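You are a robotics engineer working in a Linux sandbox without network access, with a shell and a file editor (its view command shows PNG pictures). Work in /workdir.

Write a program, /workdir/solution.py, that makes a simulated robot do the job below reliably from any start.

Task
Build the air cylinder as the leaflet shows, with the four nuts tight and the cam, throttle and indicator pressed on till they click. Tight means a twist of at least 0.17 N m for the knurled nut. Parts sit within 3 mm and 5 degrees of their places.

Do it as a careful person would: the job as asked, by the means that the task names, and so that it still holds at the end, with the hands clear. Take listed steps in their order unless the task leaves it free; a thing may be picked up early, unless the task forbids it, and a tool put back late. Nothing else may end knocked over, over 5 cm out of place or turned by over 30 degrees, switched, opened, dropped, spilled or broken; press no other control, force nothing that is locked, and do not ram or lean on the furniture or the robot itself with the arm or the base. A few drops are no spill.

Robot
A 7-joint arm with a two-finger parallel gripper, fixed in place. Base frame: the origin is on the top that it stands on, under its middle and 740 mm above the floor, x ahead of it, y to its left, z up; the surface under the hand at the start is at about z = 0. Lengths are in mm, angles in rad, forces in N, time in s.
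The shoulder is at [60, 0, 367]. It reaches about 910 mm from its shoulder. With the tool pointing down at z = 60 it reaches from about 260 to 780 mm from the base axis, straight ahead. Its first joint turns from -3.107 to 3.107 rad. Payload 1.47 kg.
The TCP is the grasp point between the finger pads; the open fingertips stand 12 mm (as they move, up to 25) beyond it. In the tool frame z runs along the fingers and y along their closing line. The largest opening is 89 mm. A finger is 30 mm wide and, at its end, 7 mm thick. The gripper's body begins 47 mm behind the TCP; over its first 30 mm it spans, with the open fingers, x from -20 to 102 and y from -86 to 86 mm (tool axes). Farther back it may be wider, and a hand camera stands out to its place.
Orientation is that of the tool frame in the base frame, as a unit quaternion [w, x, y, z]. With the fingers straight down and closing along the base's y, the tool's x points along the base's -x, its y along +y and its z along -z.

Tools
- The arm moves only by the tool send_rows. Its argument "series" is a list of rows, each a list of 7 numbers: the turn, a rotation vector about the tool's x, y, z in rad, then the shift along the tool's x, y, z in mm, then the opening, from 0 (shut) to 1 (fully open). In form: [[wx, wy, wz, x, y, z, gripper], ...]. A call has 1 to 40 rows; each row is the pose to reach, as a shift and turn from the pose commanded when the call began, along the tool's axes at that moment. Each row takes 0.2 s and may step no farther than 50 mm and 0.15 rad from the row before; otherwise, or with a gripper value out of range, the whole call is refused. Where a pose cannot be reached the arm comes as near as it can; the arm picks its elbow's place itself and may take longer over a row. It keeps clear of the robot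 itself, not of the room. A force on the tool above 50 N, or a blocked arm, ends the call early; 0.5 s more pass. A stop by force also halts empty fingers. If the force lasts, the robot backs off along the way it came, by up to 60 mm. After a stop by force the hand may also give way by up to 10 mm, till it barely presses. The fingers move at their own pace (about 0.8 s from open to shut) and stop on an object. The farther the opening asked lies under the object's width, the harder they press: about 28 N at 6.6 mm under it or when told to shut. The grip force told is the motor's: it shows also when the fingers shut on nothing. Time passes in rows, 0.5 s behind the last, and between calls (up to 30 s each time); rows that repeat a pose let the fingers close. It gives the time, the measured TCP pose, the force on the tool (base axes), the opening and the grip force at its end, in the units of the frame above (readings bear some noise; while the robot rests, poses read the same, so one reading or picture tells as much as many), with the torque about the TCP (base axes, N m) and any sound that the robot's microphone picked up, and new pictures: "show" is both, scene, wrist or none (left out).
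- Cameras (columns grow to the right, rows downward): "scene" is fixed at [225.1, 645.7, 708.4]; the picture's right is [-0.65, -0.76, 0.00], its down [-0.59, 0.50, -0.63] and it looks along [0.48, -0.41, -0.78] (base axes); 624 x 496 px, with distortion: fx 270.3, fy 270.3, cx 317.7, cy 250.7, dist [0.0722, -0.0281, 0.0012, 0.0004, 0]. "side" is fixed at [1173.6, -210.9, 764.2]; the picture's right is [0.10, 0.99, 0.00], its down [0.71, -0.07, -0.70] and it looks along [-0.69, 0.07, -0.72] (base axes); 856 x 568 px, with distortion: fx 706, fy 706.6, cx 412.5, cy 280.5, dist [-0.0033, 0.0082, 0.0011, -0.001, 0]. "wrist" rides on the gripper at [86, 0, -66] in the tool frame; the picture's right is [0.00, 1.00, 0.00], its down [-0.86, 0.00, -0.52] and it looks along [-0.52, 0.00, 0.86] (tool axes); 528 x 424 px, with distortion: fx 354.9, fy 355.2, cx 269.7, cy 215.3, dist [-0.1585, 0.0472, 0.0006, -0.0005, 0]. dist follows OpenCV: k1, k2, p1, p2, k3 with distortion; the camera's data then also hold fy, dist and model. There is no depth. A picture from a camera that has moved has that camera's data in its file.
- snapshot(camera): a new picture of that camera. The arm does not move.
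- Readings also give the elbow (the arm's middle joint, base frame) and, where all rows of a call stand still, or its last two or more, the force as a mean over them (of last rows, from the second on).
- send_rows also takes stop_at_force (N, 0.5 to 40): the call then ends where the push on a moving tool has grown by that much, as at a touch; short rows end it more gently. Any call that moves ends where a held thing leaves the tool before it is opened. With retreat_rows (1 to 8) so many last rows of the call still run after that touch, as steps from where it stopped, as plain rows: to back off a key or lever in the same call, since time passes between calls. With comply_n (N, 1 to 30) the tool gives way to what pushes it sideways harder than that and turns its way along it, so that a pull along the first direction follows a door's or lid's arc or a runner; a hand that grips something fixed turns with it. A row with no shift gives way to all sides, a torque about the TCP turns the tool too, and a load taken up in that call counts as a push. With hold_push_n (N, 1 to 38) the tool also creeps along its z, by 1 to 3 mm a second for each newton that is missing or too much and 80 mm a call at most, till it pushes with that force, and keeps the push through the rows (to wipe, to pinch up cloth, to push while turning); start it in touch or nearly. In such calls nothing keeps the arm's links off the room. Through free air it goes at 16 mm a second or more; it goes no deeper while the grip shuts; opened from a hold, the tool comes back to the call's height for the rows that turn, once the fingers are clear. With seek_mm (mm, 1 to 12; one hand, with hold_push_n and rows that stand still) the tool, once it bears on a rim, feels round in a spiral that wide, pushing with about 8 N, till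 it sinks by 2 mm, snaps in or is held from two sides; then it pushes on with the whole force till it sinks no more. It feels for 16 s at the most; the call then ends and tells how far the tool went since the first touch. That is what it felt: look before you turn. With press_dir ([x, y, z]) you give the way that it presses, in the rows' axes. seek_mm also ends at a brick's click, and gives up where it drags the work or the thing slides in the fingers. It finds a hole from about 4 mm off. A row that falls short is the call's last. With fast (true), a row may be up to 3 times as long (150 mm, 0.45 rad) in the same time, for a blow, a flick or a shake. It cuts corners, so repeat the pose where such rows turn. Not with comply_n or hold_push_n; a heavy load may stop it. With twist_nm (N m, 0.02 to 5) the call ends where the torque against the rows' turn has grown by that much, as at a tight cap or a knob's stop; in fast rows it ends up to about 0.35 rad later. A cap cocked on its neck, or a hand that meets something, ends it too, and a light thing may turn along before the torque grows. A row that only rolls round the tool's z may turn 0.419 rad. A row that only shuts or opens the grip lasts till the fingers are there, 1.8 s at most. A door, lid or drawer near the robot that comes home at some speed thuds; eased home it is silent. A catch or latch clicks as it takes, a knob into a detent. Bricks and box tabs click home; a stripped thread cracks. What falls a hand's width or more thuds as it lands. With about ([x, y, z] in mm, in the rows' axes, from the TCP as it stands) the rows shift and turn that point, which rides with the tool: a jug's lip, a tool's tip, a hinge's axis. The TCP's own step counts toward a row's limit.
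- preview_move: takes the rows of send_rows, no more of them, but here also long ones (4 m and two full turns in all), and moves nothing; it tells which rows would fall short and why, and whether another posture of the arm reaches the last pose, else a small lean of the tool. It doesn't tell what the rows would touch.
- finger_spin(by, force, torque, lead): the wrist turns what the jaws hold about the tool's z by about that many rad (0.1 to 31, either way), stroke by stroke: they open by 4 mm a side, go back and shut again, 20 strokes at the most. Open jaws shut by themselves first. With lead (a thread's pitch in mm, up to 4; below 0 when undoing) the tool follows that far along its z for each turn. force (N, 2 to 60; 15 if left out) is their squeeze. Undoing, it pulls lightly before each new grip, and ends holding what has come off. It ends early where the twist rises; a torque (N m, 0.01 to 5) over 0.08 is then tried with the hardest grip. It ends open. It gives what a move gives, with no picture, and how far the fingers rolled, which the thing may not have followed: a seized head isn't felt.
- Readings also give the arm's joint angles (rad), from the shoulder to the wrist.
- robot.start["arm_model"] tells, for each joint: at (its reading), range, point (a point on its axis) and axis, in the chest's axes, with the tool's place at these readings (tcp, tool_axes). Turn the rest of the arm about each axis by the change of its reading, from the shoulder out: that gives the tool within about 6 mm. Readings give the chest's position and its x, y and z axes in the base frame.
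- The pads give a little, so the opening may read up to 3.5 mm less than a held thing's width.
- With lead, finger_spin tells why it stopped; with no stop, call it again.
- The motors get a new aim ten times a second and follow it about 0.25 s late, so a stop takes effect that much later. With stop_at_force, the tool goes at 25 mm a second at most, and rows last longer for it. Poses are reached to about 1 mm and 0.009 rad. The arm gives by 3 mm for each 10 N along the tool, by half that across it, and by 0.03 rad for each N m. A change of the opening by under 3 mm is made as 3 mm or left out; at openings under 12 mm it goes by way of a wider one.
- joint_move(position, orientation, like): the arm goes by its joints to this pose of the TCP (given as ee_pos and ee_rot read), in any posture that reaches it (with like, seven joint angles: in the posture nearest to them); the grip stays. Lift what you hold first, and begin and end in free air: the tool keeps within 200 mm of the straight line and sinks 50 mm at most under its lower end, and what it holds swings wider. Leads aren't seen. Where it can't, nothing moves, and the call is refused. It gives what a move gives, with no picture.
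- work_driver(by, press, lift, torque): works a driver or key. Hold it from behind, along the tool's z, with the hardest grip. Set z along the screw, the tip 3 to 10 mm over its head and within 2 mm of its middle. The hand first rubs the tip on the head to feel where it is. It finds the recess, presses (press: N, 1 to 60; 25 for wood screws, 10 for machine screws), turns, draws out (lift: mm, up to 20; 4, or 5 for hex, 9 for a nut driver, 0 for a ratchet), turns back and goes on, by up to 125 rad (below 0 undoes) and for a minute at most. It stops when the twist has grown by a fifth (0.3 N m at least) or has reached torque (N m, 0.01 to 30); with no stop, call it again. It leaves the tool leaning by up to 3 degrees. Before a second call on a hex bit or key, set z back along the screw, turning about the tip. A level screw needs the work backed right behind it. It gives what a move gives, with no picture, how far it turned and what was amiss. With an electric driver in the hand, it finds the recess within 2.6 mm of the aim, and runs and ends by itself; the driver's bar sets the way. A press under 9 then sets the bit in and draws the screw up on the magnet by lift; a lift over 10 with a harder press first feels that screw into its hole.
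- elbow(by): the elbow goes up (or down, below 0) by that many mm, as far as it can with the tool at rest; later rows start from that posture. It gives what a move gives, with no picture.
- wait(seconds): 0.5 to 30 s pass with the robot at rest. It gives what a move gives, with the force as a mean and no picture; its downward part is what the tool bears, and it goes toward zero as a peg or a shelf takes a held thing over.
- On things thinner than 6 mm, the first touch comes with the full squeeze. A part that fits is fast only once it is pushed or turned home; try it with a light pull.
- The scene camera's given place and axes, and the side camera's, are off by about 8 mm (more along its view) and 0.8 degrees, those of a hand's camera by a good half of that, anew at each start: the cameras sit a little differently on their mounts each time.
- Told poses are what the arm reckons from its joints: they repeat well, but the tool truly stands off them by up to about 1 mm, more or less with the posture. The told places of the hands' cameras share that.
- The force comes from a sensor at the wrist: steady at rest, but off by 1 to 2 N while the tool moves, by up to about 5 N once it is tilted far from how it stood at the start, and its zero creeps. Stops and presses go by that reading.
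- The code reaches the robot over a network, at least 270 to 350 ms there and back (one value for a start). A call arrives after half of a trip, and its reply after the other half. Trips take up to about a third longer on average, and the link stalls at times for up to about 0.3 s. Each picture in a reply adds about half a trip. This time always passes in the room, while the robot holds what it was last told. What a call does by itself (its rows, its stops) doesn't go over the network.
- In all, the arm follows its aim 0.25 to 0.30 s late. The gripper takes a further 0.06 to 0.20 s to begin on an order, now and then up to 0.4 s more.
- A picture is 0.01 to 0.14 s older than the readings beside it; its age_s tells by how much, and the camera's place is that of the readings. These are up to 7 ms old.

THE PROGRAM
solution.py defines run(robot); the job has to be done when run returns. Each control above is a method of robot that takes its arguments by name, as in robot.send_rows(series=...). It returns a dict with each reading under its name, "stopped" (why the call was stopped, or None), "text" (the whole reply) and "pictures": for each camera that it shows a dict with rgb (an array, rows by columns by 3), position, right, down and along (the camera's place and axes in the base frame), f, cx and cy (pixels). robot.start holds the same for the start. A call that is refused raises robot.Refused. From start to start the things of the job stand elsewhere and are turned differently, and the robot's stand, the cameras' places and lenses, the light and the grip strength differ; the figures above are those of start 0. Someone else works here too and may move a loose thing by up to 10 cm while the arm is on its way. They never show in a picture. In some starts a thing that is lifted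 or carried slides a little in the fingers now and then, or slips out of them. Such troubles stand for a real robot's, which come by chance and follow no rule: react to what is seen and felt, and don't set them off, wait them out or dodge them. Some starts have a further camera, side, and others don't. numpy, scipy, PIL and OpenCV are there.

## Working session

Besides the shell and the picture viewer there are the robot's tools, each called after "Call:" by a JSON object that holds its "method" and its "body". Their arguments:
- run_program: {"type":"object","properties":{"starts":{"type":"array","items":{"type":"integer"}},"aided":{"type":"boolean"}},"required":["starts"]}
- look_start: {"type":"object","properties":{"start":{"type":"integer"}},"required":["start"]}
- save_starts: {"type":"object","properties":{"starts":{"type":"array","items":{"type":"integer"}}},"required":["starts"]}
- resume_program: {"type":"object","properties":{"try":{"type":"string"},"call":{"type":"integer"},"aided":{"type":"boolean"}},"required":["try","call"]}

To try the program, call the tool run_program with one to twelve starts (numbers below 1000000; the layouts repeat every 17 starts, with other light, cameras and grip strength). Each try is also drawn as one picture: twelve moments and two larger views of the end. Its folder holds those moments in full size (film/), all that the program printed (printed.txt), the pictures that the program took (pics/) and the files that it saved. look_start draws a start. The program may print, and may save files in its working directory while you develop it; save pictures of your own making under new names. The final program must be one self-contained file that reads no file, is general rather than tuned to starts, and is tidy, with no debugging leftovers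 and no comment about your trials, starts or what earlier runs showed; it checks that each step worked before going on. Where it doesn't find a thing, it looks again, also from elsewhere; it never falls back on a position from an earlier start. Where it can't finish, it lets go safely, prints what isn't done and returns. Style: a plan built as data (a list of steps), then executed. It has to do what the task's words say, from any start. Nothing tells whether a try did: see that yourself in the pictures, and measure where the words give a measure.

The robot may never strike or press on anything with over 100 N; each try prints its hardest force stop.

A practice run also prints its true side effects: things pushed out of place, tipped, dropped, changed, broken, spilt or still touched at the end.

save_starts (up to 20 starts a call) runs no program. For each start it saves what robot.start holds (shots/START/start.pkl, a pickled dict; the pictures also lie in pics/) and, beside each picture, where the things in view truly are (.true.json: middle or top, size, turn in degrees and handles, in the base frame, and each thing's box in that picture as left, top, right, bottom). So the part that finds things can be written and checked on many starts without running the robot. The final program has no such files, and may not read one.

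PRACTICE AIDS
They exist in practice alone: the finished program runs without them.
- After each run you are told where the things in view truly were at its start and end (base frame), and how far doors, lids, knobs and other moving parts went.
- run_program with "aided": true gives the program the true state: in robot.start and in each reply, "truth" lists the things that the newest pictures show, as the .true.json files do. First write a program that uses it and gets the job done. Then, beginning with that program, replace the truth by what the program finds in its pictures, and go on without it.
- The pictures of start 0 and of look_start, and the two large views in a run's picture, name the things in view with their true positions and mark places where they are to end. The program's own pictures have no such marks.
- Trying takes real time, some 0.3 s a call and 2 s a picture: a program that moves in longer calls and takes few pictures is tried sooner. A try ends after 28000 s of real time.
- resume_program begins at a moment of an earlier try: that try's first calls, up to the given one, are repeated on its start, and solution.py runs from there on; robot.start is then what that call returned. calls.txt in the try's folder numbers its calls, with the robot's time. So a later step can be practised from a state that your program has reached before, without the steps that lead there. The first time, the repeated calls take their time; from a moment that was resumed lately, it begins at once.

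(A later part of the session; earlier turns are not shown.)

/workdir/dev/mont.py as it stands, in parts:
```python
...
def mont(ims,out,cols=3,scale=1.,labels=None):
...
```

```bash
cd /workdir; cat runs/006_start3/printed.txt | cut -c1-260 | tail -120; ls runs/006_start3 runs/006_start3/pics | head -80
```

```text
view 0.7041436894016302 [-1.88  4.15 -4.89  0.    0.    0.01]
view 0.6918464097196233 [ 4.79 -0.4  -3.93  0.01 -0.    0.01]
view 0.7975729071920478 [ 1.51  2.48 -4.2   0.    0.    0.01]
view 0.7139212472098214 [-1.84  1.49 -4.27 -0.   -0.    0.01]
view 0.6850514338566707 [-1.58 -2.64 -5.07  0.01 -0.    0.01]
calib [-3.42  3.74 -2.62 -0.    0.    0.    0.46 -0.19  0.01] 0.61830615457491 Fit(x=array([-3.28,  3.1 , -2.29, -0.  ,  0.  ,  0.01,  0.72, -0.29,  0.  , -0.08]), match=0.6467945258138668, count=2515)
barrel seen Fit(x=array([ 0.01,  0.1 , -0.  ]), match=0.5813903334718313, count=161)
[27 t=50.7 rt=39] down p [486.3 -71.7  72.1] aim [486.04 -71.87  71.51] F [0.1 0.1 0.5] M [-0.02, 0.01, 0.0] gap 64.8 0.1  []
barrel low Fit(x=array([ 0.27, -0.63,  0.  ]), match=0.276475231099573, count=161)
inhand [ 0.33  0.59 70.8 ]
[29 t=53.3 rt=42] shut p [486.6 -71.7  70.9] aim [486.21 -71.82  71.33] F [0.45 0.44 0.43] M [-0.07, 0.09, 0.0] gap 46.7 27.6  []
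  [30] held [-1.69  0.2  -0.98 -0.03  0.32  0.  ] 0.5996936616443452 147
[31 t=55.5 rt=46] lifted p [486.1 -71.9  96.8] aim [486.17 -71.84  96.47] F [ 0.3  0.8 -0.5] M [-0.1, 0.05, 0.0] gap 46.7 28.0  []
  [32] held [-1.67  0.11 -0.97 -0.34  0.31  0.  ] 0.6004726822311813 148
  [36] held [-0.93  0.08  0.01  0.23  0.73 -0.  ] 0.5329775875561857 146
base Fit(x=array([0.33, 0.58, 0.  ]), match=0.7366992128386047, count=413)
[37 t=68.2 rt=58] above p [ 315.2 -236.   109.1] aim [ 314.72 -236.18  108.89] F [ 0.2  0.2 -0.5] M [-0.02, 0.04, 0.0] gap 46.7 27.6  []
  [38] held [-1.18  0.09 -0.09 -0.39  0.27  0.  ] 0.5115850539434523 147
base Fit(x=array([-0.05,  0.09, -0.  ]), match=0.813406016031901, count=300)
[40 t=71.7 rt=63] in 30.2 off [-1.11  0.2  30.2 ] p [ 315.2 -236.9  101. ] aim [ 315.2 -236.9  101. ] F [0.6 0.5 0.1] M [-0.06, 0.07, 0.0] gap 46.7 27.9 stopped in row 3: the force on the tool changed by as much as was asked; the commanded pose now lies on the
  [41] held [-1.24  0.27 -0.16  0.21  0.45 -0.  ] 0.5615509448408269 147
[42 t=73.8 rt=66] open p [ 315.2 -236.9  101. ] aim [ 315.2 -236.9  101. ] F [ 0.48  0.49 -0.27] M [-0.08, 0.06, 0.0] gap 58.9 0.2  []
piston seen Fit(x=array([-0.86, -0.35,  0.  ]), match=0.710690689086914, count=180)
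[50 t=90.3 rt=79] down p [ 551.5 -435.2  116.3] aim [ 552.11 -435.29  116.83] F [ 0.3  0.5 -0.4] M [-0.07, 0.03, 0.01] gap 27.5 0.2  []
piston low Fit(x=array([-0.02,  0.19,  0.  ]), match=0.6433205498589409, count=180)
inhand [  1.01  -0.41 116.46]
[52 t=92.9 rt=81] shut p [ 551.6 -435.1  116.4] aim [ 551.95 -435.23  116.7 ] F [ 0.34  0.49 -0.52] M [-0.06, 0.04, 0.01] gap 9.9 27.6  []
  [53] held [-0.68  0.09 -0.75  0.08 -0.16  0.  ] 0.7071935702592899 156
[54 t=95.0 rt=83] lifted p [ 552.1 -434.6  140.8] aim [ 552.   -435.04  141.43] F [ 0.3  0.1 -1.6] M [-0.01, 0.05, 0.0] gap 9.9 27.9  []
  [55] held [-0.64  0.09 -0.74  0.05 -0.13  0.  ] 0.7367251958602514 156
  [59] held [-0.67  0.06 -0.79  0.04 -0.11  0.  ] 0.7599875621306591 156
base Fit(x=array([ 0.68,  0.38, -0.  ]), match=0.6313307741855053, count=423)
[60 t=106.6 rt=95] above p [ 313.7 -236.2  220.9] aim [ 313.83 -236.13  220.59] F [ 0.6  0.6 -1. ] M [-0.09, 0.09, 0.0] gap 9.9 27.9  []
  [61] held [-0.65  0.07 -0.75  0.02 -0.11  0.  ] 0.7601073338435247 156
base Fit(x=array([ 0.47,  0.02, -0.  ]), match=0.6540325296336207, count=435)
[63 t=114.2 rt=106] in 35.2 off [-1.15  0.31 35.25] p [ 313.9 -236.8  151.7] aim [ 313.9 -236.8  151.7] F [0.7 0.6 0. ] M [-0.08, 0.07, 0.01] gap 9.9 28.3 stopped in row 24: the force on the tool changed by as much as was asked; the commanded pose now lies on 
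  [64] held [ 1.59  0.26  1.53  0.1   0.76 -0.  ] 0.465678376036805 154
[65 t=132.1 rt=142] seek [ 0.37  2.67 34.05] p [ 311.2 -238.1  150.5] aim [ 311.2 -238.1  150.5] F [0.84 1.4  6.65] M [0.03, -0.09, 0.01] gap 9.9 28.2  ['the tool went since the first touch: [-2.5, -1.0, -0.9]']
[66 t=133.5 rt=144] in2 [ 1.25  2.17 33.96] p [ 310.3 -237.5  150.4] aim [ 310.3 -237.5  150.4] F [1.7 1.4 0.2] M [-0.1, 0.03, 0.01] gap 9.9 28.1 stopped in row 2: the force on the tool changed by as much as was asked; the commanded pose now lies on the row's 
  [67] held [-0.44  0.12 -0.4   0.34 -0.39  0.  ] 0.49690334052796575 157
[68 t=135.6 rt=147] open p [ 308.8 -237.2  150.5] aim [ 309.85 -237.41  150.43] F [ 0.97  0.81 -0.15] M [-0.11, 0.12, 0.01] gap 22.1 0.0  []
sleeve seen Fit(x=array([-0.09,  1.33,  0.  ]), match=0.8481012658227848, count=79)
[76 t=151.8 rt=161] down p [ 601.1 -396.2   31.6] aim [ 601.6  -396.54   32.01] F [ 0.8  0.8 -0.5] M [-0.11, 0.1, 0.01] gap 38.1 0.0  []
sleeve low Fit(x=array([-0.05,  0.11,  0.  ]), match=0.6627538174013549, count=79)
inhand [ 0.44  0.68 31.5 ]
[78 t=153.9 rt=163] shut p [ 601.1 -396.3   31.7] aim [ 601.45 -396.46   31.92] F [ 0.7   0.89 -0.41] M [-0.12, 0.1, 0.01] gap 20.0 28.0  []
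  [79] held [-1.05  0.17 -0.84  0.01  0.82 -0.  ] 0.666973771720097 58
[80 t=156.1 rt=166] lifted p [ 601.2 -396.5   56.7] aim [ 601.38 -396.48   56.85] F [ 0.9  0.8 -0.2] M [-0.13, 0.13, 0.01] gap 20.0 28.2  []
  [81] held [-1.22  0.17 -0.99 -0.02  0.53  0.  ] 0.7641860041125067 58
  [85] held [-1.06  0.17 -0.87 -0.12  0.99  0.  ] 0.723981002281452 58
base Fit(x=array([-0.42,  0.33,  0.  ]), match=0.7599611607993522, count=410)
[86 t=165.9 rt=181] above p [ 314.7 -235.5  197.2] aim [ 314.19 -235.96  197.41] F [ 0.4  0.8 -0.1] M [-0.11, 0.06, 0.01] gap 20.0 28.0  []
  [87] held [-1.08  0.18 -0.89 -0.14  1.04  0.  ] 0.7221853321996229 58
base Fit(x=array([-0.15,  0.49,  0.  ]), match=0.7103514425291769, count=407)
[89 t=173.2 rt=194] in 93.9 off [-0.46  0.04 93.9 ] p [ 314.3 -236.8  125.4] aim [ 314.04 -236.71  125.47] F [ 0.4  0.3 -0.3] M [-0.09, 0.08, 0.0] gap 20.0 27.3  []
  [90] held [-1.09  0.14 -0.82 -0.08  0.62  0.  ] 0.6350799025150767 57
[91 t=175.3 rt=198] open p [ 314.4 -236.7  125.5] aim [ 314.15 -236.7   125.48] F [ 0.54  0.58 -0.23] M [-0.1, 0.08, 0.01] gap 32.0 0.1  []
spring seen Fit(x=array([ 0.86, -0.43, -0.  ]), match=0.6101886418860728, count=127)
[99 t=189.6 rt=212] down p [ 455.5 -273.3   50.7] aim [ 455.55 -272.49   50.53] F [ 1.   0.7 -0.3] M [-0.11, 0.16, 0.0] gap 54.1 0.0  []
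spring low Fit(x=array([0.06, 0.21, 0.  ]), match=0.5829744714451587, count=127)
inhand [-0.33 -0.62 50.89]
[101 t=191.8 rt=214] shut p [ 455.1 -272.5   50.7] aim [ 455.42 -272.49   50.58] F [ 0.9   0.75 -0.12] M [-0.11, 0.15, 0.0] gap 35.5 27.6  []
  [102] held [ 0.63  0.25  0.28 -0.61  0.02  0.  ] 0.5750997792119565 115
[103 t=193.9 rt=218] lifted p [ 455.4 -272.2   75. ] aim [ 455.41 -272.4    75.41] F [ 0.8  0.2 -0.6] M [-0.03, 0.11, 0.0] gap 19.2 3.5  []
  [104] held [-0.43 -0.09 -0.46 -0.1  -1.22 -0.  ] 0.32365192066539417 55
Traceback (most recent call last):
  File "solution.py", line 515, in run
    try: go(robot)
         ~~^^^^^^^
  File "solution.py", line 531, in go
    travel(a,at(170 if name!='barrel' else 135),z=290); v=inhand()
    ~~~~~~^^^^^^^^^^^^^^^^^^^^^^^^^^^^^^^^^^^^^^^^^^^^
  File "solution.py", line 462, in travel
    if a.aim[2,3]<z-1: assert a.go(shifted(a.aim,UP*(z-a.aim[2,3])))
                              ~~~~^^^^^^^^^^^^^^^^^^^^^^^^^^^^^^^^^^
AssertionError
runs/006_start3:
calls.txt
film
film.png
pics
printed.txt
rec.pkl
solution.py

runs/006_start3/pics:
000_scene.json
000_scene.png
000_side.json
000_side.png
000_wrist.json
000_wrist.png
006_wrist.json
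006_wrist.png
012_wrist.json
012_wrist.png
017_wrist.json
017_wrist.png
022_wrist.json
022_wrist.png
027_wrist.json
027_wrist.png
032_wrist.json
032_wrist.png
036_wrist.json
036_wrist.png
038_wrist.json
038_wrist.png
040_wrist.json
040_wrist.png
046_wrist.json
046_wrist.png
049_wrist.json
049_wrist.png
052_wrist.json
052_wrist.png
056_wrist.json
056_wrist.png
061_wrist.json
061_wrist.png
065_wrist.json
065_wrist.png
067_wrist.json
067_wrist.png
069_wrist.json
069_wrist.png
075_wrist.json
075_wrist.png
077_wrist.json
077_wrist.png
082_wrist.json
082_wrist.png
086_wrist.json
086_wrist.png
089_wrist.json
089_wrist.png
094_wrist.json
094_wrist.png
098_wrist.json
098_wrist.png
100_wrist.json
100_wrist.png
102_wrist.json
102_wrist.png
107_wrist.json
107_wrist.png
109_wrist.json
109_wrist.png
113_wrist.json
113_wrist.png
117_wrist.json
117_wrist.png
121_wrist.json
121_wrist.png
125_wrist.json
125_wrist.png
```

```bash
cd /workdir/dev; wc -l *.py; cat c1_geom.py c2_shape.py
```

```text
   84 c1_geom.py
  244 c2_shape.py
  104 c4_arm.py
   22 e1.py
   60 e2.py
   46 e3.py
  102 e4.py
   30 g1.py
   30 g2.py
   42 g3.py
   19 h_rec.py
   11 mont.py
   75 x_lib.py
  111 x_vis.py
  980 total
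import math
from dataclasses import dataclass, field

import cv2
import numpy as np
from scipy.spatial.transform import Rotation

# ---------------------------------------------------------------- poses

UP = np.array([0.0, 0.0, 1.0])


def unit(v):
    v = np.asarray(v, float)
    return v / np.linalg.norm(v)


def wrap(angle):
    return (angle + math.pi) % math.tau - math.pi


def heading(v):
    return math.atan2(v[1], v[0])


def toward(angle):
    return np.array([math.cos(angle), math.sin(angle), 0.0])


def frame(at=(0, 0, 0), turn=(0, 0, 0)):
    """A 4 x 4 pose from a place and a rotation vector or matrix."""
    pose = np.eye(4)
    turn = np.array(turn, float)
    pose[:3, :3] = turn if turn.ndim == 2 else cv2.Rodrigues(turn)[0]
    pose[:3, 3] = at
    return pose


def twist(x):
    return frame(x[:3], x[3:6])


def planar(x, y, yaw=0.0, z=0.0):
    return frame((x, y, z), (0, 0, yaw))


def inverse(pose):
    back = pose[:3, :3].T
    return frame(-back @ pose[:3, 3], back)


def apply(pose, points):
    return np.asarray(points, float) @ pose[:3, :3].T + pose[:3, 3]


def rotvec(pose):
    return Rotation.from_matrix(pose[:3, :3]).as_rotvec()


def squared_up(columns):
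    return Rotation.from_matrix(np.column_stack(columns)).as_matrix()


def shifted(pose, by):
    return frame(by) @ pose


def blend(a, b, share):
    step = inverse(a) @ b
    return a @ frame(step[:3, 3] * share, rotvec(step) * share)


def hand_pose(at, yaw, pitch=0.0):
    """Fingers down, camera side towards yaw; a positive pitch raises the camera side."""
    x = toward(yaw) * math.cos(pitch) + UP * math.sin(pitch)
    z = toward(yaw) * math.sin(pitch) - UP * math.cos(pitch)
    return frame(at, np.column_stack([x, np.cross(z, x), z]))


def yaw_and_pitch(pose):
    yaw = heading(pose[:3, 1]) + math.pi / 2
    return wrap(yaw), math.atan2(pose[:3, 2] @ toward(yaw), -pose[2, 2])


# ---------------------------------------------------------------- shapes

class Shape:
    """The edges of a thing that show in pictures, and the solids that hide things."""

    def __init__(self, rings=(), walls=(), lines=(), cylinders=(), boxes=()):
        self.walls = np.reshape(walls, (-1, 5)).astype(float)          # x, y, z0, z1, r
        self.cylinders = np.reshape(cylinders, (-1, 5)).astype(float)  # x, y, z0, z1, r
        self.boxes = np.reshape(boxes, (-1, 3, 2)).astype(float)       # low and high of x, y, z
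        points, tangents = [np.zeros((0, 3))], [np.zeros((0, 3))]
        for x, y, z, r in rings:
            a = np.linspace(0, math.tau, int(10 + 2 * r), endpoint=False)
            points.append(np.c_[x + r * np.cos(a), y + r * np.sin(a), z + 0 * a])
            tangents.append(np.c_[-np.sin(a), np.cos(a), 0 * a])
        for a, b in np.array(lines, float):
            count = int(3 + min(np.linalg.norm(b - a) / 5, 25))
            points.append(np.linspace(a, b, count + 2)[1:-1])
            tangents.append(np.tile(unit(b - a), (count, 1)))
        levels = [(x, y, z, r, side) for x, y, z0, z1, r in self.walls for side in (-1, 1)
                  for z in np.linspace(z0, z1, int(5 + (z1 - z0) / 6))[1:-1]]
        self.levels = np.reshape(levels, (-1, 5))
        self.points = np.vstack(points)
        self.tangents = np.vstack(tangents + [np.tile(UP, (len(levels), 1))])

    def edges(self, eye):
        """Points on the edges, with the outlines of round walls as seen from eye."""
        x, y, z, r, side = self.levels.T
        dx, dy = eye[0] - x, eye[1] - y
        a = np.arctan2(dy, dx) + side * np.arccos(r / np.maximum(np.hypot(dx, dy), r))
        return np.vstack([self.points, np.c_[x + r * np.cos(a), y + r * np.sin(a), z]])

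    def hides(self, eye, points, grow):
        """Which points lie behind the solids, these grown by a margin."""
        ray = points - eye
        ray[np.abs(ray) < 1e-9] = 1e-9
        hidden = np.zeros(len(points), bool)
        for x, y, z0, z1, r in self.cylinders:
            off = eye[:2] - (x, y)
            a, b = (ray[:, :2] ** 2).sum(1), ray[:, :2] @ off
            root = np.sqrt(np.maximum(b * b - a * (off @ off - (r + grow) ** 2), 0))
            ends = (np.array([[z0 - grow], [z1 + grow]]) - eye[2]) / ray[:, 2]
            hidden |= (np.maximum(np.maximum((-b - root) / a, ends.min(0)), 0)
                       < np.minimum(np.minimum((root - b) / a, ends.max(0)), 1))
        for box in self.boxes:
            ends = ((box + (-grow, grow)).T - eye)[:, None] / ray
            hidden |= np.maximum(ends.min(0).max(1), 0) < np.minimum(ends.max(0).min(1), 1)
        return hidden

    def distance(self, points):
        """How far each point is from the solids (below 0 inside)."""
        gaps = [np.c_[np.hypot(points[:, 0] - x, points[:, 1] - y) - r,
                      np.maximum(z0 - points[:, 2], points[:, 2] - z1)]
                for x, y, z0, z1, r in self.cylinders]
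        gaps += [np.maximum(box[:, 0] - points, points - box[:, 1]) for box in self.boxes]
        return np.min([np.linalg.norm(np.maximum(g, 0), axis=1) + np.minimum(g.max(1), 0)
                       for g in gaps], axis=0)


def rectangle(x0, x1, y0, y1, z):
    corners = [(x0, y0, z), (x1, y0, z), (x1, y1, z), (x0, y1, z)]
    return list(zip(corners, corners[1:] + corners[:1]))


def turned(steps, rings=()):
    """A turned part from its steps (z0, z1, radius) and further rings (z, radius)."""
    rings = [(z, r) for z0, z1, r in steps for z in (z0, z1)] + list(rings)
    steps = [(0, 0, *step) for step in steps]
    return Shape(rings=[(0, 0, z, r) for z, r in rings], walls=steps, cylinders=steps)


# The base's frame: the cylinder's axis is z, the ports lie towards -y.
RODS = [(-28, 28), (28, 28), (28, -28), (-28, -28)]
THROTTLE_PORT, INDICATOR_PORT = (-22, -62), (22, -62)
PORTS = [THROTTLE_PORT, INDICATOR_PORT]
BLOCK_TOP, SPIGOT_TOP, PORT_TOP, ROD_TOP = 29, 33, 46, 126

BASE = Shape(
    rings=[(*port, PORT_TOP, 8) for port in PORTS] + [(*rod, ROD_TOP, 2.2) for rod in RODS]
    + [(*THROTTLE_PORT, PORT_TOP, 4.8), (*INDICATOR_PORT, PORT_TOP, 3.8), (0, 0, 32.6, 19.3)],
    walls=[(*rod, BLOCK_TOP, 113, 2.7) for rod in RODS] + [(*port, BLOCK_TOP, 41, 8.5) for port in PORTS],
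    lines=rectangle(-54.5, 54.5, -84.5, 54.5, 7.6) + rectangle(-38, 38, -78, 38, 27.8),
    cylinders=[(*rod, BLOCK_TOP, ROD_TOP, 2.8) for rod in RODS]
    + [(*port, BLOCK_TOP, PORT_TOP, 8) for port in PORTS] + [(0, 0, BLOCK_TOP, 32.6, 19.3)],
    boxes=[(-54.5, 54.5, -84.5, 54.5, 0, 7.6), (-38, 38, -78, 38, 7.6, 27.8)])

CAP = Shape(
    rings=[(0, 0, 35, 14), (0, 0, 35, 8.3), (0, 0, 19, 14)] + [(*rod, 19, 3.65) for rod in RODS],
    walls=[(0, 0, 19, 35, 14)],
    lines=rectangle(-38, 38, -38, 38, 5) + rectangle(-38, 38, -38, 38, 19),
    cylinders=[(0, 0, 19, 35, 14), (0, 0, 0, 5, 19.5)], boxes=[(-38, 38, -38, 38, 5, 19)])


@dataclass(frozen=True)
class Kind:
    shape: Shape
    height: float
    width: float = 0.0      # between the jaws
    tips: float = 0.0       # height of the fingertips above the part's foot


KINDS = {
    "base": Kind(BASE, ROD_TOP),
    "barrel": Kind(turned([(0, 70, 23.5)], [(70, 20)]), 70, 47, 48),
    "piston": Kind(turned([(0, 16, 19.5), (16, 118, 5), (118, 126.7, 3.4)]), 128, 10, 92),
    "sleeve": Kind(turned([(0, 20, 10)], [(20, 5.7)]), 20, 20, 7),
    "spring": Kind(turned([(1, 42, 17.6)], [(42, 15.6)]), 43, 36, 26),
    "cap": Kind(CAP, 35, 76, 8),
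    "nut": Kind(turned([(0, 5.2, 6.3), (5.2, 17, 10.9)], [(17, 3.5)]), 17, 22, 7),
    "bush": Kind(turned([(0, 14, 7.85), (14, 24, 11)], [(24, 5.5)]), 24, 22, 14),
    "cam": Kind(turned([(0, 14, 11)], [(23, 6)]), 23, 22, 3),
    "throttle": Kind(turned([(0, 13.5, 4), (13.5, 35.4, 8.55), (40.7, 48, 5.9)]), 48, 17),
    "indicator": Kind(turned([(0, 13.2, 2.9), (13.2, 33.4, 8), (33.4, 36.7, 6.5)], [(41, 2.3)]), 41, 16),
}

MAX_GAP = 88.9


def fingertips(gap):
    """How far the fingertips stand beyond the TCP; the jaws swing on 55 mm links."""
    return math.sqrt(55 ** 2 - (gap / 2 - 9) ** 2) - 29.8


def finger_boxes(gap):
    half, tip = gap / 2, fingertips(gap)
    layers = [(16, 7, 0, 40), (11, 13, 6, 45), (14, 19, 38, 55), (10, 44, 52, 80)]
    return [(-wide, wide, *sorted((side * half, side * (half + thick))), tip - top, tip - foot)
            for wide, thick, foot, top in layers for side in (-1, 1)]


# ---------------------------------------------------------------- pictures

TOLD_MOUNT = frame((86, 0, -66), squared_up([(0, 1, 0), (-0.8557, 0, -0.5175), (-0.5175, 0, 0.8557)]))


def told_tool(picture):
    axes = squared_up([picture["right"], picture["down"], picture["along"]])
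    return frame(picture["position"], axes) @ inverse(TOLD_MOUNT)


class View:
    """A picture of the wrist camera, with the pose of the tool that it was taken from."""

    def __init__(self, picture, tool, gap):
        self.rgb, self.tool, self.gap = picture["rgb"], tool, gap
        self.lens = np.array([[picture["f"], 0, picture["cx"]], [0, picture["fy"], picture["cy"]], [0, 0, 1]])
        self.dist = np.array(picture["dist"], float)
        self.image = cv2.GaussianBlur(self.rgb.astype(np.float32), (0, 0), 0.6)
        self.fingers = Shape(boxes=finger_boxes(gap))
        self.mount = TOLD_MOUNT

    @property
    def camera(self):
        return self.tool @ self.mount

    def pixels(self, points):
        """Where points in the camera's frame show."""
        x, y = (points[:, :2] / np.maximum(points[:, 2:], 1)).T
        k1, k2, p1, p2, k3 = self.dist
        r = np.minimum(x * x + y * y, 2)
        gain = 1 + r * (k1 + r * (k2 + r * k3))
        return np.c_[x * gain + 2 * p1 * x * y + p2 * (r + 2 * x * x),
                     y * gain + 2 * p2 * x * y + p1 * (r + 2 * y * y)] @ self.lens[:2, :2] + self.lens[:2, 2]

    def project(self, points):
        return self.pixels(apply(inverse(self.camera), points))

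    def sees(self, points):
        """Which points are in the picture and not behind a finger."""
        local = apply(inverse(self.camera), points)
        u, v = self.pixels(local).T
        rows, columns = self.rgb.shape[:2]
        return ((local[:, 2] > 20) & (u > 3) & (u < columns - 4) & (v > 3) & (v < rows - 4)
                & ~self.fingers.hides(self.mount[:3, 3], apply(self.mount, local), 0.7))

    def onto(self, pixels, z):
        """Where the rays through these pixels meet the level z."""
        flat = cv2.undistortPoints(np.reshape(pixels, (-1, 1, 2)).astype(float), self.lens, self.dist)[:, 0]
        rays, eye = np.c_[flat, np.ones(len(flat))] @ self.camera[:3, :3].T, self.camera[:3, 3]
        return eye + rays * ((z - eye[2]) / np.minimum(rays[:, 2], -0.05))[:, None]

    def outline(self, shape, pose):
        """The pixels of a shape's edge points."""
        local = inverse(self.camera) @ pose
        return self.pixels(apply(local, shape.edges(inverse(local)[:3, 3])))

    def find_edges(self, shape, pose, reach, others=()):
        """Look across each edge of a shape for the nearest strong change of colour."""
        eye = self.camera[:3, 3]
        own_eye = apply(inverse(pose), eye)
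        own = shape.edges(own_eye)
        points = apply(pose, own)
        seen = self.sees(points) & ~shape.hides(own_eye, own, -0.3)
        for other, place in others:
            seen &= ~other.hides(apply(inverse(place), eye), apply(inverse(place), points), 0.3)
        at = self.project(points)
        along = self.project(apply(pose, own + 0.1 * shape.tangents)) - at
        along /= np.linalg.norm(along, axis=1, keepdims=True) + 1e-9
        across = along[:, ::-1] * (1, -1)
        steps = np.arange(-reach - 1, reach + 1.01, 0.25)
        grid = at[:, None] + across[:, None] * steps[:, None]
        profile = np.mean([cv2.remap(self.image, (grid + k * along[:, None]).astype(np.float32), None,
                                     cv2.INTER_CUBIC, borderMode=cv2.BORDER_REPLICATE) for k in (-1, 0, 1)], 0)
        slope = np.linalg.norm(profile[:, 4:] - profile[:, :-4], axis=2)
        before, here, after, steps = slope[:, :-2], slope[:, 1:-1], slope[:, 2:], steps[3:-3]
        merit = here * ((here >= before) & (here > after)) * np.exp(-(steps / reach) ** 2)
        best = np.arange(len(at)), merit.argmax(1)
        bend = np.minimum(before[best] - 2 * here[best] + after[best], -1e-6)
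        offset = steps[best[1]] + np.clip(0.125 * (before[best] - after[best]) / bend, -0.25, 0.25)
        weight = seen * (merit[best] > 0) * np.clip((here[best] - 2.5) / 8, 0, 1)
        return at + across * offset[:, None], across, weight, seen


@dataclass
class Fit:
    x: np.ndarray
    match: float            # share of the visible edge points that lie on an edge of the picture
    count: int              # visible edge points


def fit(sightings, guess, spread, reaches=(6, 4, 2.5, 1.5), others=()):
    """Adjust x till the shapes of sightings(x), each (view, shape, pose), lie on the pictures' edges."""
    x = guess = np.array(guess, float)
    stiffness = np.diag(0.25 / np.square(spread))
    nudges = np.diag(np.minimum(spread, 1) * 1e-3)
    for reach in reaches:
        found = [view.find_edges(shape, pose, reach, others) for view, shape, pose in sightings(x)]
        target, across, weight, seen = (np.concatenate(column) for column in zip(*found))

        def misses(at):
            drawn = np.vstack([view.outline(shape, pose) for view, shape, pose in sightings(at)])
            return ((drawn - target) * across).sum(1)

        miss = misses(x)
        slopes = np.column_stack([(misses(x + nudge) - miss) / nudge.sum() for nudge in nudges])
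        step = np.zeros(len(x))
        for scale in np.maximum(0.6 * reach * 0.8 ** np.arange(10), 0.4):
            trust = weight / (1 + ((miss + slopes @ step) / scale) ** 2) ** 2
            step = -np.linalg.solve(slopes.T @ (slopes * trust[:, None]) + stiffness,
                                    slopes.T @ (trust * miss) + stiffness @ (x - guess))
        x = x + step
    close = np.abs(miss + slopes @ step) < 0.7
    return Fit(x, float((weight * close).sum() / max(seen.sum(), 1)), int(seen.sum()))
```

```bash
cd /workdir/dev; cat c4_arm.py h_rec.py e4.py mont.py
```

```text
# ---------------------------------------------------------------- the arm

class Trouble(Exception):
    """A step did not go as it should."""


class Kinematics:
    def __init__(self, start):
        model, chest = start["arm_model"], np.array(start["chest position"])
        self.zero, self.limits = np.array(model["at"]), np.array(model["range"])
        self.points = np.array(model["point"]) + chest
        self.axes = np.array([unit(axis) for axis in model["axis"]])
        self.tool = frame(model["tcp"] + chest, squared_up(model["tool_axes"]))
        self.shoulder = self.points[1]

    def forward(self, joints):
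        """The tool's pose, and a point and the axis of each joint."""
        moved, points, axes = np.eye(4), [], []
        for point, axis, angle in zip(self.points, self.axes, joints - self.zero):
            points.append(apply(moved, point))
            axes.append(moved[:3, :3] @ axis)
            turn = cv2.Rodrigues(axis * angle)[0]
            moved = moved @ frame(point - turn @ point, turn)
        return moved @ self.tool, np.array(points), np.array(axes)

    def azimuth(self, pose):
        return heading(pose[:3, 3] - self.shoulder)

    def solve(self, pose, joints=None):
        """Joint angles for a pose, with the elbow up, or None if it is out of reach."""
        if joints is None:
            swing = heading(pose[:3, 3] - 247 * pose[:3, 2] - self.shoulder)
            joints = np.array([swing, 0.3, 0, 1.7, 0, 1.2, wrap(swing - yaw_and_pitch(pose)[0])])
        ease = np.array([1, 1, 0.3, 1, 1, 1, 1])
        for _ in range(40):
            joints = np.clip(joints, self.limits[:, 0] + 0.06, self.limits[:, 1] - 0.06)
            tool, points, axes = self.forward(joints)
            turn = cv2.Rodrigues(pose[:3, :3] @ tool[:3, :3].T)[0][:, 0]
            miss = np.r_[pose[:3, 3] - tool[:3, 3], 300 * turn]
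            if np.abs(miss).max() < 0.2:
                return joints
            slopes = np.c_[np.cross(axes, tool[:3, 3] - points), 300 * axes].T * ease
            step = ease * (slopes.T @ np.linalg.solve(slopes @ slopes.T + 60 * np.eye(6), miss))
            joints = joints + step * min(1, 0.5 / np.abs(step).max())
        return None


class Arm:
    """Moves to poses in the base frame, and keeps the latest readings."""

    def __init__(self, robot):
        self.robot = robot
        self.kinematics = Kinematics(robot.start)
        self.mount = TOLD_MOUNT
        self.camera_offsets = []
        self.opening = MAX_GAP
        self.read(robot.start)
        self.aim = self.pose

    def read(self, reply):
        w, x, y, z = reply["ee_rot"]
        self.reply = reply
        self.pose = frame(reply["ee_pos"], Rotation.from_quat([x, y, z, w]).as_matrix())
        self.joints = np.array(reply["joint angles"])
        self.force = np.array(reply.get("mean force", reply["force"]))
        self.gap = reply["finger_gap"]
        self.stopped = reply["stopped"]

    def follow(self, poses, opening=None, **options):
        """Pass through poses, one a row. True if nothing stopped the arm."""
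        if opening is not None:
            self.opening = opening
        for first in range(0, len(poses), 40):
            steps = [inverse(self.aim) @ pose for pose in poses[first:first + 40]]
            rows = [[*rotvec(step).tolist(), *step[:3, 3].tolist(), min(self.opening / MAX_GAP, 1.0)]
                    for step in steps]
            self.read(self.robot.send_rows(series=rows, **options))
            aim = self.aim @ steps[-1]
            strayed = np.linalg.norm(aim[:3, 3] - self.pose[:3, 3]) > 8
            if self.stopped or strayed or "hold_push_n" in options:
                self.aim = self.pose
                return not self.stopped and not strayed
            free = np.linalg.norm(self.force) < 2.5
            self.aim = blend(aim, self.pose, 0.3) if free else aim
        return True

    def go(self, pose, step=30.0, rest=0, **options):
        """Go straight to a pose."""
        way = inverse(self.aim) @ pose
        count = math.ceil(max(np.linalg.norm(way[:3, 3]) / step, np.linalg.norm(rotvec(way)) / 0.12, 1))
        return self.follow([blend(self.aim, pose, k / count) for k in range(1, count + 1)] + [pose] * rest, **options)

    def jaws(self, opening):
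        self.follow([self.aim] * 2, opening)

    def look(self):
        picture = self.robot.snapshot(camera="wrist")["pictures"]["wrist"]
        tool = told_tool(picture)
        self.camera_offsets.append(self.pose[:3, 3] - tool[:3, 3])
        view = View(picture, shifted(tool, np.median(self.camera_offsets, axis=0)), self.gap)
        view.mount = self.mount
        return view


# ---- development harness
import pickle as _pk, time as _tm, traceback as _tb
class Rec:
    def __init__(s, robot):
        s._r = robot; s.Refused = robot.Refused; s.start = robot.start; s.log = [('start', {}, robot.start)]; s.t0 = _tm.time(); s.n = 0; s.t = 0
    def __getattr__(s, name):
        def call(**kw):
            try: o = getattr(s._r, name)(**kw)
            except s.Refused as e:
                s.log.append((name, kw, 'REFUSED ' + str(e))); raise
            s.n += 1; s.t = o.get('t', s.t); s.log.append((name, kw, o)); return o
        return call
    def save(s):
        for _, _, o in s.log:
            if isinstance(o, dict):
                for p in o.get('pictures', {}).values():
                    if not isinstance(p['rgb'], bytes): p['png'] = cv2.imencode('.png', p['rgb'])[1].tobytes(); p['rgb'] = b''
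        _pk.dump(s.log, open('rec.pkl', 'wb'))
np.set_printoptions(precision=2, suppress=True, linewidth=200)
def truth(robot):
    T={}
    for t in robot.start['truth']: T.setdefault(t['name'].split()[-1],[]).append(t)
    return T
def viewing(target,yaw,pitch,dist):
    H=hand_pose((0,0,0),yaw,pitch); return shifted(H,np.array(target,float)-apply(H@TOLD_MOUNT,(0,0,dist)))
def travel(a,goal,z=290,**kw):
    K=a.kinematics
    def par(P):
        d=P[:3,3]-K.shoulder; y,p=yaw_and_pitch(P); az=heading(d); return np.array([np.hypot(*d[:2]),az,wrap(y-az),p])
    if a.aim[2,3]<z-1: assert a.go(shifted(a.aim,UP*(z-a.aim[2,3])))
    A,B=par(a.aim),par(goal); z0=a.aim[2,3]; z1=max(z,goal[2,3])
    n=math.ceil(max(abs(B[0]-A[0])/22,abs(B[1]-A[1])*max(A[0],B[0])/22,(abs(B[1]-A[1])+abs(B[2]-A[2])+abs(B[3]-A[3]))/.13,abs(z1-z0)/22,1))
    P=[]
    for k in range(1,n+1):
        r,az,psi,p=A+(B-A)*k/n; at=K.shoulder+r*toward(az); at[2]=z0+(z1-z0)*k/n; P.append(hand_pose(at,az+psi,p))
    assert a.follow(P,**kw),a.stopped
    assert a.go(goal),a.stopped
def home(a,P):
    q=a.kinematics.solve(P); x,y,z,w=Rotation.from_matrix(P[:3,:3]).as_quat()
    a.read(a.robot.joint_move(position=P[:3,3].tolist(),orientation=[w,x,y,z],like=q.tolist())); a.aim=a.pose
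def calibrate(a,B):
    az=a.kinematics.azimuth(B); V=[]
    for psi,pitch in((0,.4),(-2.1,0),(-.7,-.25),(.7,-.25),(2.1,0)):
        travel(a,viewing(apply(B,(0,-15,65)),az+psi,pitch,225),z=200); V.append(a.look())
    per=[]
    for v in V:
        best=None
        for dx in(-4,0,4):
            for dy in(-4,0,4):
                f=fit(lambda x:[(v,BASE,B@twist(x))],[dx,dy,0,0,0,0],[5,5,4,.01,.01,.02],(8,5,3,2))
                if best is None or f.match>best.match: best=f
        per.append(inverse(v.camera)@B@twist(best.x)); print('view',best.match,best.x)
    from scipy.optimize import least_squares
    pts=np.array([(0,0,30),(30,30,120),(-30,-30,120),(30,-60,40),(-50,50,0)])
    r=least_squares(lambda x:np.concatenate([(apply(v.tool@TOLD_MOUNT@twist(x[:6])@C,pts)-apply(B@planar(*x[6:]),pts)).ravel() for v,C in zip(V,per)]),np.zeros(9))
    def S(x):
        for v in V: v.mount=TOLD_MOUNT@twist(x[:6])
        return [(v,BASE,B@planar(*x[6:])) for v in V]
    f=fit(S,np.r_[r.x,0],[5,5,5,.02,.02,.02,5,5,.05,.1],(3,2,1.5))
    print('calib',r.x,np.sqrt((r.fun**2).mean()),f)
    a.mount=TOLD_MOUNT@twist(f.x[:6]); return B@planar(*f.x[6:9])
def say(a,tag):
    R=a.robot
    print(f'[{R.n} t={R.t} rt={_tm.time()-R.t0:.0f}]',tag,'p',a.pose[:3,3],'aim',a.aim[:3,3],'F',a.force,'M',a.reply['moment'],'gap',a.gap,a.reply['grasp_force'],a.stopped or '',[l for l in a.reply['text'].split('\n') if l.split(':')[0] not in ('t','ee_pos','ee_rot','force','mean force','moment','finger_gap','grasp_force','joint angles','elbow','chest position','chest axes',"joints allow a turn about the tool's z of")])
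def pick(a,name,P,yaw):
    k=KINDS[name]; op=min(k.width+18,MAX_GAP)
    G=lambda P:hand_pose(P[:3,3]+UP*(k.tips+fingertips(k.width)),yaw)
    travel(a,shifted(G(P),UP*max(45,k.height-k.tips+15)),opening=MAX_GAP)
    v=a.look(); f=fit(lambda x:[(v,k.shape,P@planar(*x))],[0,0,0],[3,3,.05]); P=P@planar(*f.x); print(name,'seen',f)
    if name=='cap': yaw+=f.x[2]
    a.jaws(op); a.go(G(P),step=8,stop_at_force=6,rest=1); say(a,'down')
    v=a.look(); f=fit(lambda x:[(v,k.shape,P@planar(*x))],[0,0,0],[3,3,.05],(3,2,1.5)); print(name,'low',f); P=P@planar(*f.x)
    H=inverse(v.tool)@P; print('inhand',H[:3,3])
    a.jaws(0); say(a,'shut'); 
    H=frame((H[0,3],0,H[2,3]),hand_pose((0,0,0),0)[:3,:3].T)
    def inhand():
        v=a.look(); c=(0,0,k.tips+6)
        f=fit(lambda x:[(v,k.shape,v.tool@H@frame(c)@twist(x)@inverse(frame(c)))],np.zeros(6),[2,.5,2,.01,.05,.01],(3,2,1.5)); print(f'  [{a.robot.n}] held',f.x*[1,1,1,57,57,57],f.match,f.count); return v
    inhand(); a.go(shifted(a.aim,UP*25),step=8); say(a,'lifted'); inhand()
    return H,inhand
def run(robot):
    robot=Rec(robot)
    try: go(robot)
    except Exception: _tb.print_exc()
    robot.save()
def go(robot):
    a=Arm(robot); T=truth(robot); K=a.kinematics
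    a.go(shifted(a.aim,UP*(400-a.aim[2,3]))); home(a,hand_pose((430,0,400),0))
    t=T['base'][0]; B=planar(*t['centre'][:2],math.radians(t['yaw']))@planar(0,15)
    B=calibrate(a,B); by=heading(B[:3,0]); baz=K.azimuth(B)
    iy=min((by+k*math.pi/2 for k in range(4)),key=lambda y:abs(wrap(y-baz)))
    built=[]
    for name,entry,seat,xy in(('barrel',33,29,(0,0)),('piston',99,33,(0,0)),('sleeve',161,94,(0,0)),('spring',161,75,(0,0)),('cap',126-5,94,(0,0)),('nut',126,113,RODS[0])):
        t=T[name][0]; P=planar(*t['centre'][:2],math.radians(t['yaw'])); az=K.azimuth(P); yaw=az
        if name=='cap': yaw=min((heading(P[:3,0])+k*math.pi/2 for k in range(4)),key=lambda y:abs(wrap(y-az)))
        if name=='sleeve': yaw=az+1.0
        H,inhand=pick(a,name,P,yaw)
        at=lambda z:frame(apply(B,(*xy,z)),(0,0,iy))@inverse(H)
        travel(a,at(170 if name!='barrel' else 135),z=290); v=inhand()
        oth=built+[(KINDS[name].shape,v.tool@H)]
        f=fit(lambda x:[(v,BASE,B@planar(*x))],[0,0,0],[2,2,.02],(4,2,1.5),oth); print('base',f)
        a.go(at(entry+5),step=10,stop_at_force=5); say(a,'above'); v=inhand()
        oth=built+[(KINDS[name].shape,v.tool@H)]
        f=fit(lambda x:[(v,BASE,B@planar(*x))],[0,0,0],[2,2,.02],(4,2,1.5),oth); print('base',f)
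        if f.count>60 and f.match>.4: B=B@planar(*f.x)
        for attempt in range(4):
            a.go(at(entry+2),rest=1)
            ok=a.go(at(seat-(2 if name not in('sleeve','spring') else 0)),step=3,stop_at_force=5); say(a,f'in {(a.pose@H)[2,3]:.1f} off {apply(inverse(B),(a.pose@H)[:3,3])}')
            if (a.pose@H)[2,3]<seat+1.5 or name=='nut': break
            v=inhand()
            a.follow([a.aim]*5,hold_push_n=8,seek_mm=3); say(a,f'seek {apply(inverse(B),(a.pose@H)[:3,3])}')
            a.go(shifted(a.aim,UP*(seat-(a.pose@H)[2,3]-(2 if name not in('sleeve','spring') else 0))),step=3,stop_at_force=5); say(a,f'in2 {apply(inverse(B),(a.pose@H)[:3,3])}')
            if (a.pose@H)[2,3]<seat+1.5: break
        inhand()
        if name=='nut':
            for k in range(5):
                a.read(robot.finger_spin(by=18,force=15,torque=.25,lead=1.0)); a.aim=a.pose; say(a,'spin'); a.opening=a.gap; a.look()
            break
        a.jaws(min(KINDS[name].width+12,MAX_GAP)); say(a,'open'); a.go(shifted(a.aim,UP*40),step=10,stop_at_force=5); a.look()
        built.append((KINDS[name].shape,B@planar(*xy,0,dict(sleeve=49,spring=49).get(name,seat))))
    a.go(shifted(a.aim,UP*60)); a.look()
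import sys,pickle,numpy as np,cv2
from PIL import Image
def mont(ims,out,cols=3,scale=1.,labels=None):
    ims=[cv2.resize(i,None,fx=scale,fy=scale,interpolation=cv2.INTER_CUBIC if scale>1 else cv2.INTER_AREA) if scale!=1 else i.copy() for i in ims]
    h=max(i.shape[0] for i in ims); w=max(i.shape[1] for i in ims)
    rows=-(-len(ims)//cols); W=np.zeros((rows*h,cols*w,3),np.uint8)
    for k,i in enumerate(ims):
        i=np.ascontiguousarray(i)
        if labels: cv2.putText(i,str(labels[k]),(4,16),0,.55,(255,255,0),1,cv2.LINE_AA)
        W[(k//cols)*h:(k//cols)*h+i.shape[0],(k%cols)*w:(k%cols)*w+i.shape[1]]=i
    Image.fromarray(W).save(out)
```

```bash
cd /workdir; cat > dev/rv.py <<'E'
import sys,pickle,cv2,numpy as np
sys.path.insert(0,'/workdir/dev')
from mont import mont
def load(run): return pickle.load(open(f'/workdir/runs/{run}/rec.pkl','rb'))
def pic(o,cam='wrist'):
    p=dict(o['pictures'][cam])
    if 'png' in p: p['rgb']=cv2.imdecode(np.frombuffer(p['png'],np.uint8),1)
    return p
if __name__=='__main__':
    import glob
    run=glob.glob(f'/workdir/runs/{sys.argv[1]}*')[0].split('/')[-1]
    L=load(run); ks=[int(k) for k in sys.argv[2].split(',')]
    cols=int(sys.argv[3]) if len(sys.argv)>3 else 3
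    sc=float(sys.argv[4]) if len(sys.argv)>4 else 1
    mont([pic(L[k][2])['rgb'] for k in ks],'/workdir/v/m.png',cols,sc,ks)
E
python dev/rv.py 006 64,67,87,100,102,104; cat runs/006_start3/calls.txt | tail -20 | cut -c1-200
```

```text
86 165.9 s send_rows
87 166.2 s snapshot
88 167.7 s send_rows
89 173.2 s send_rows
90 173.5 s snapshot
91 175.3 s send_rows
92 177.8 s send_rows
93 178.1 s snapshot
94 180.2 s send_rows
95 182.4 s send_rows
96 184.7 s send_rows
97 184.9 s snapshot
98 186.8 s send_rows
99 189.6 s send_rows
100 190.0 s snapshot
101 191.8 s send_rows
102 192.1 s snapshot
103 193.9 s send_rows
104 194.2 s snapshot
105 195.2 s send_rows
```

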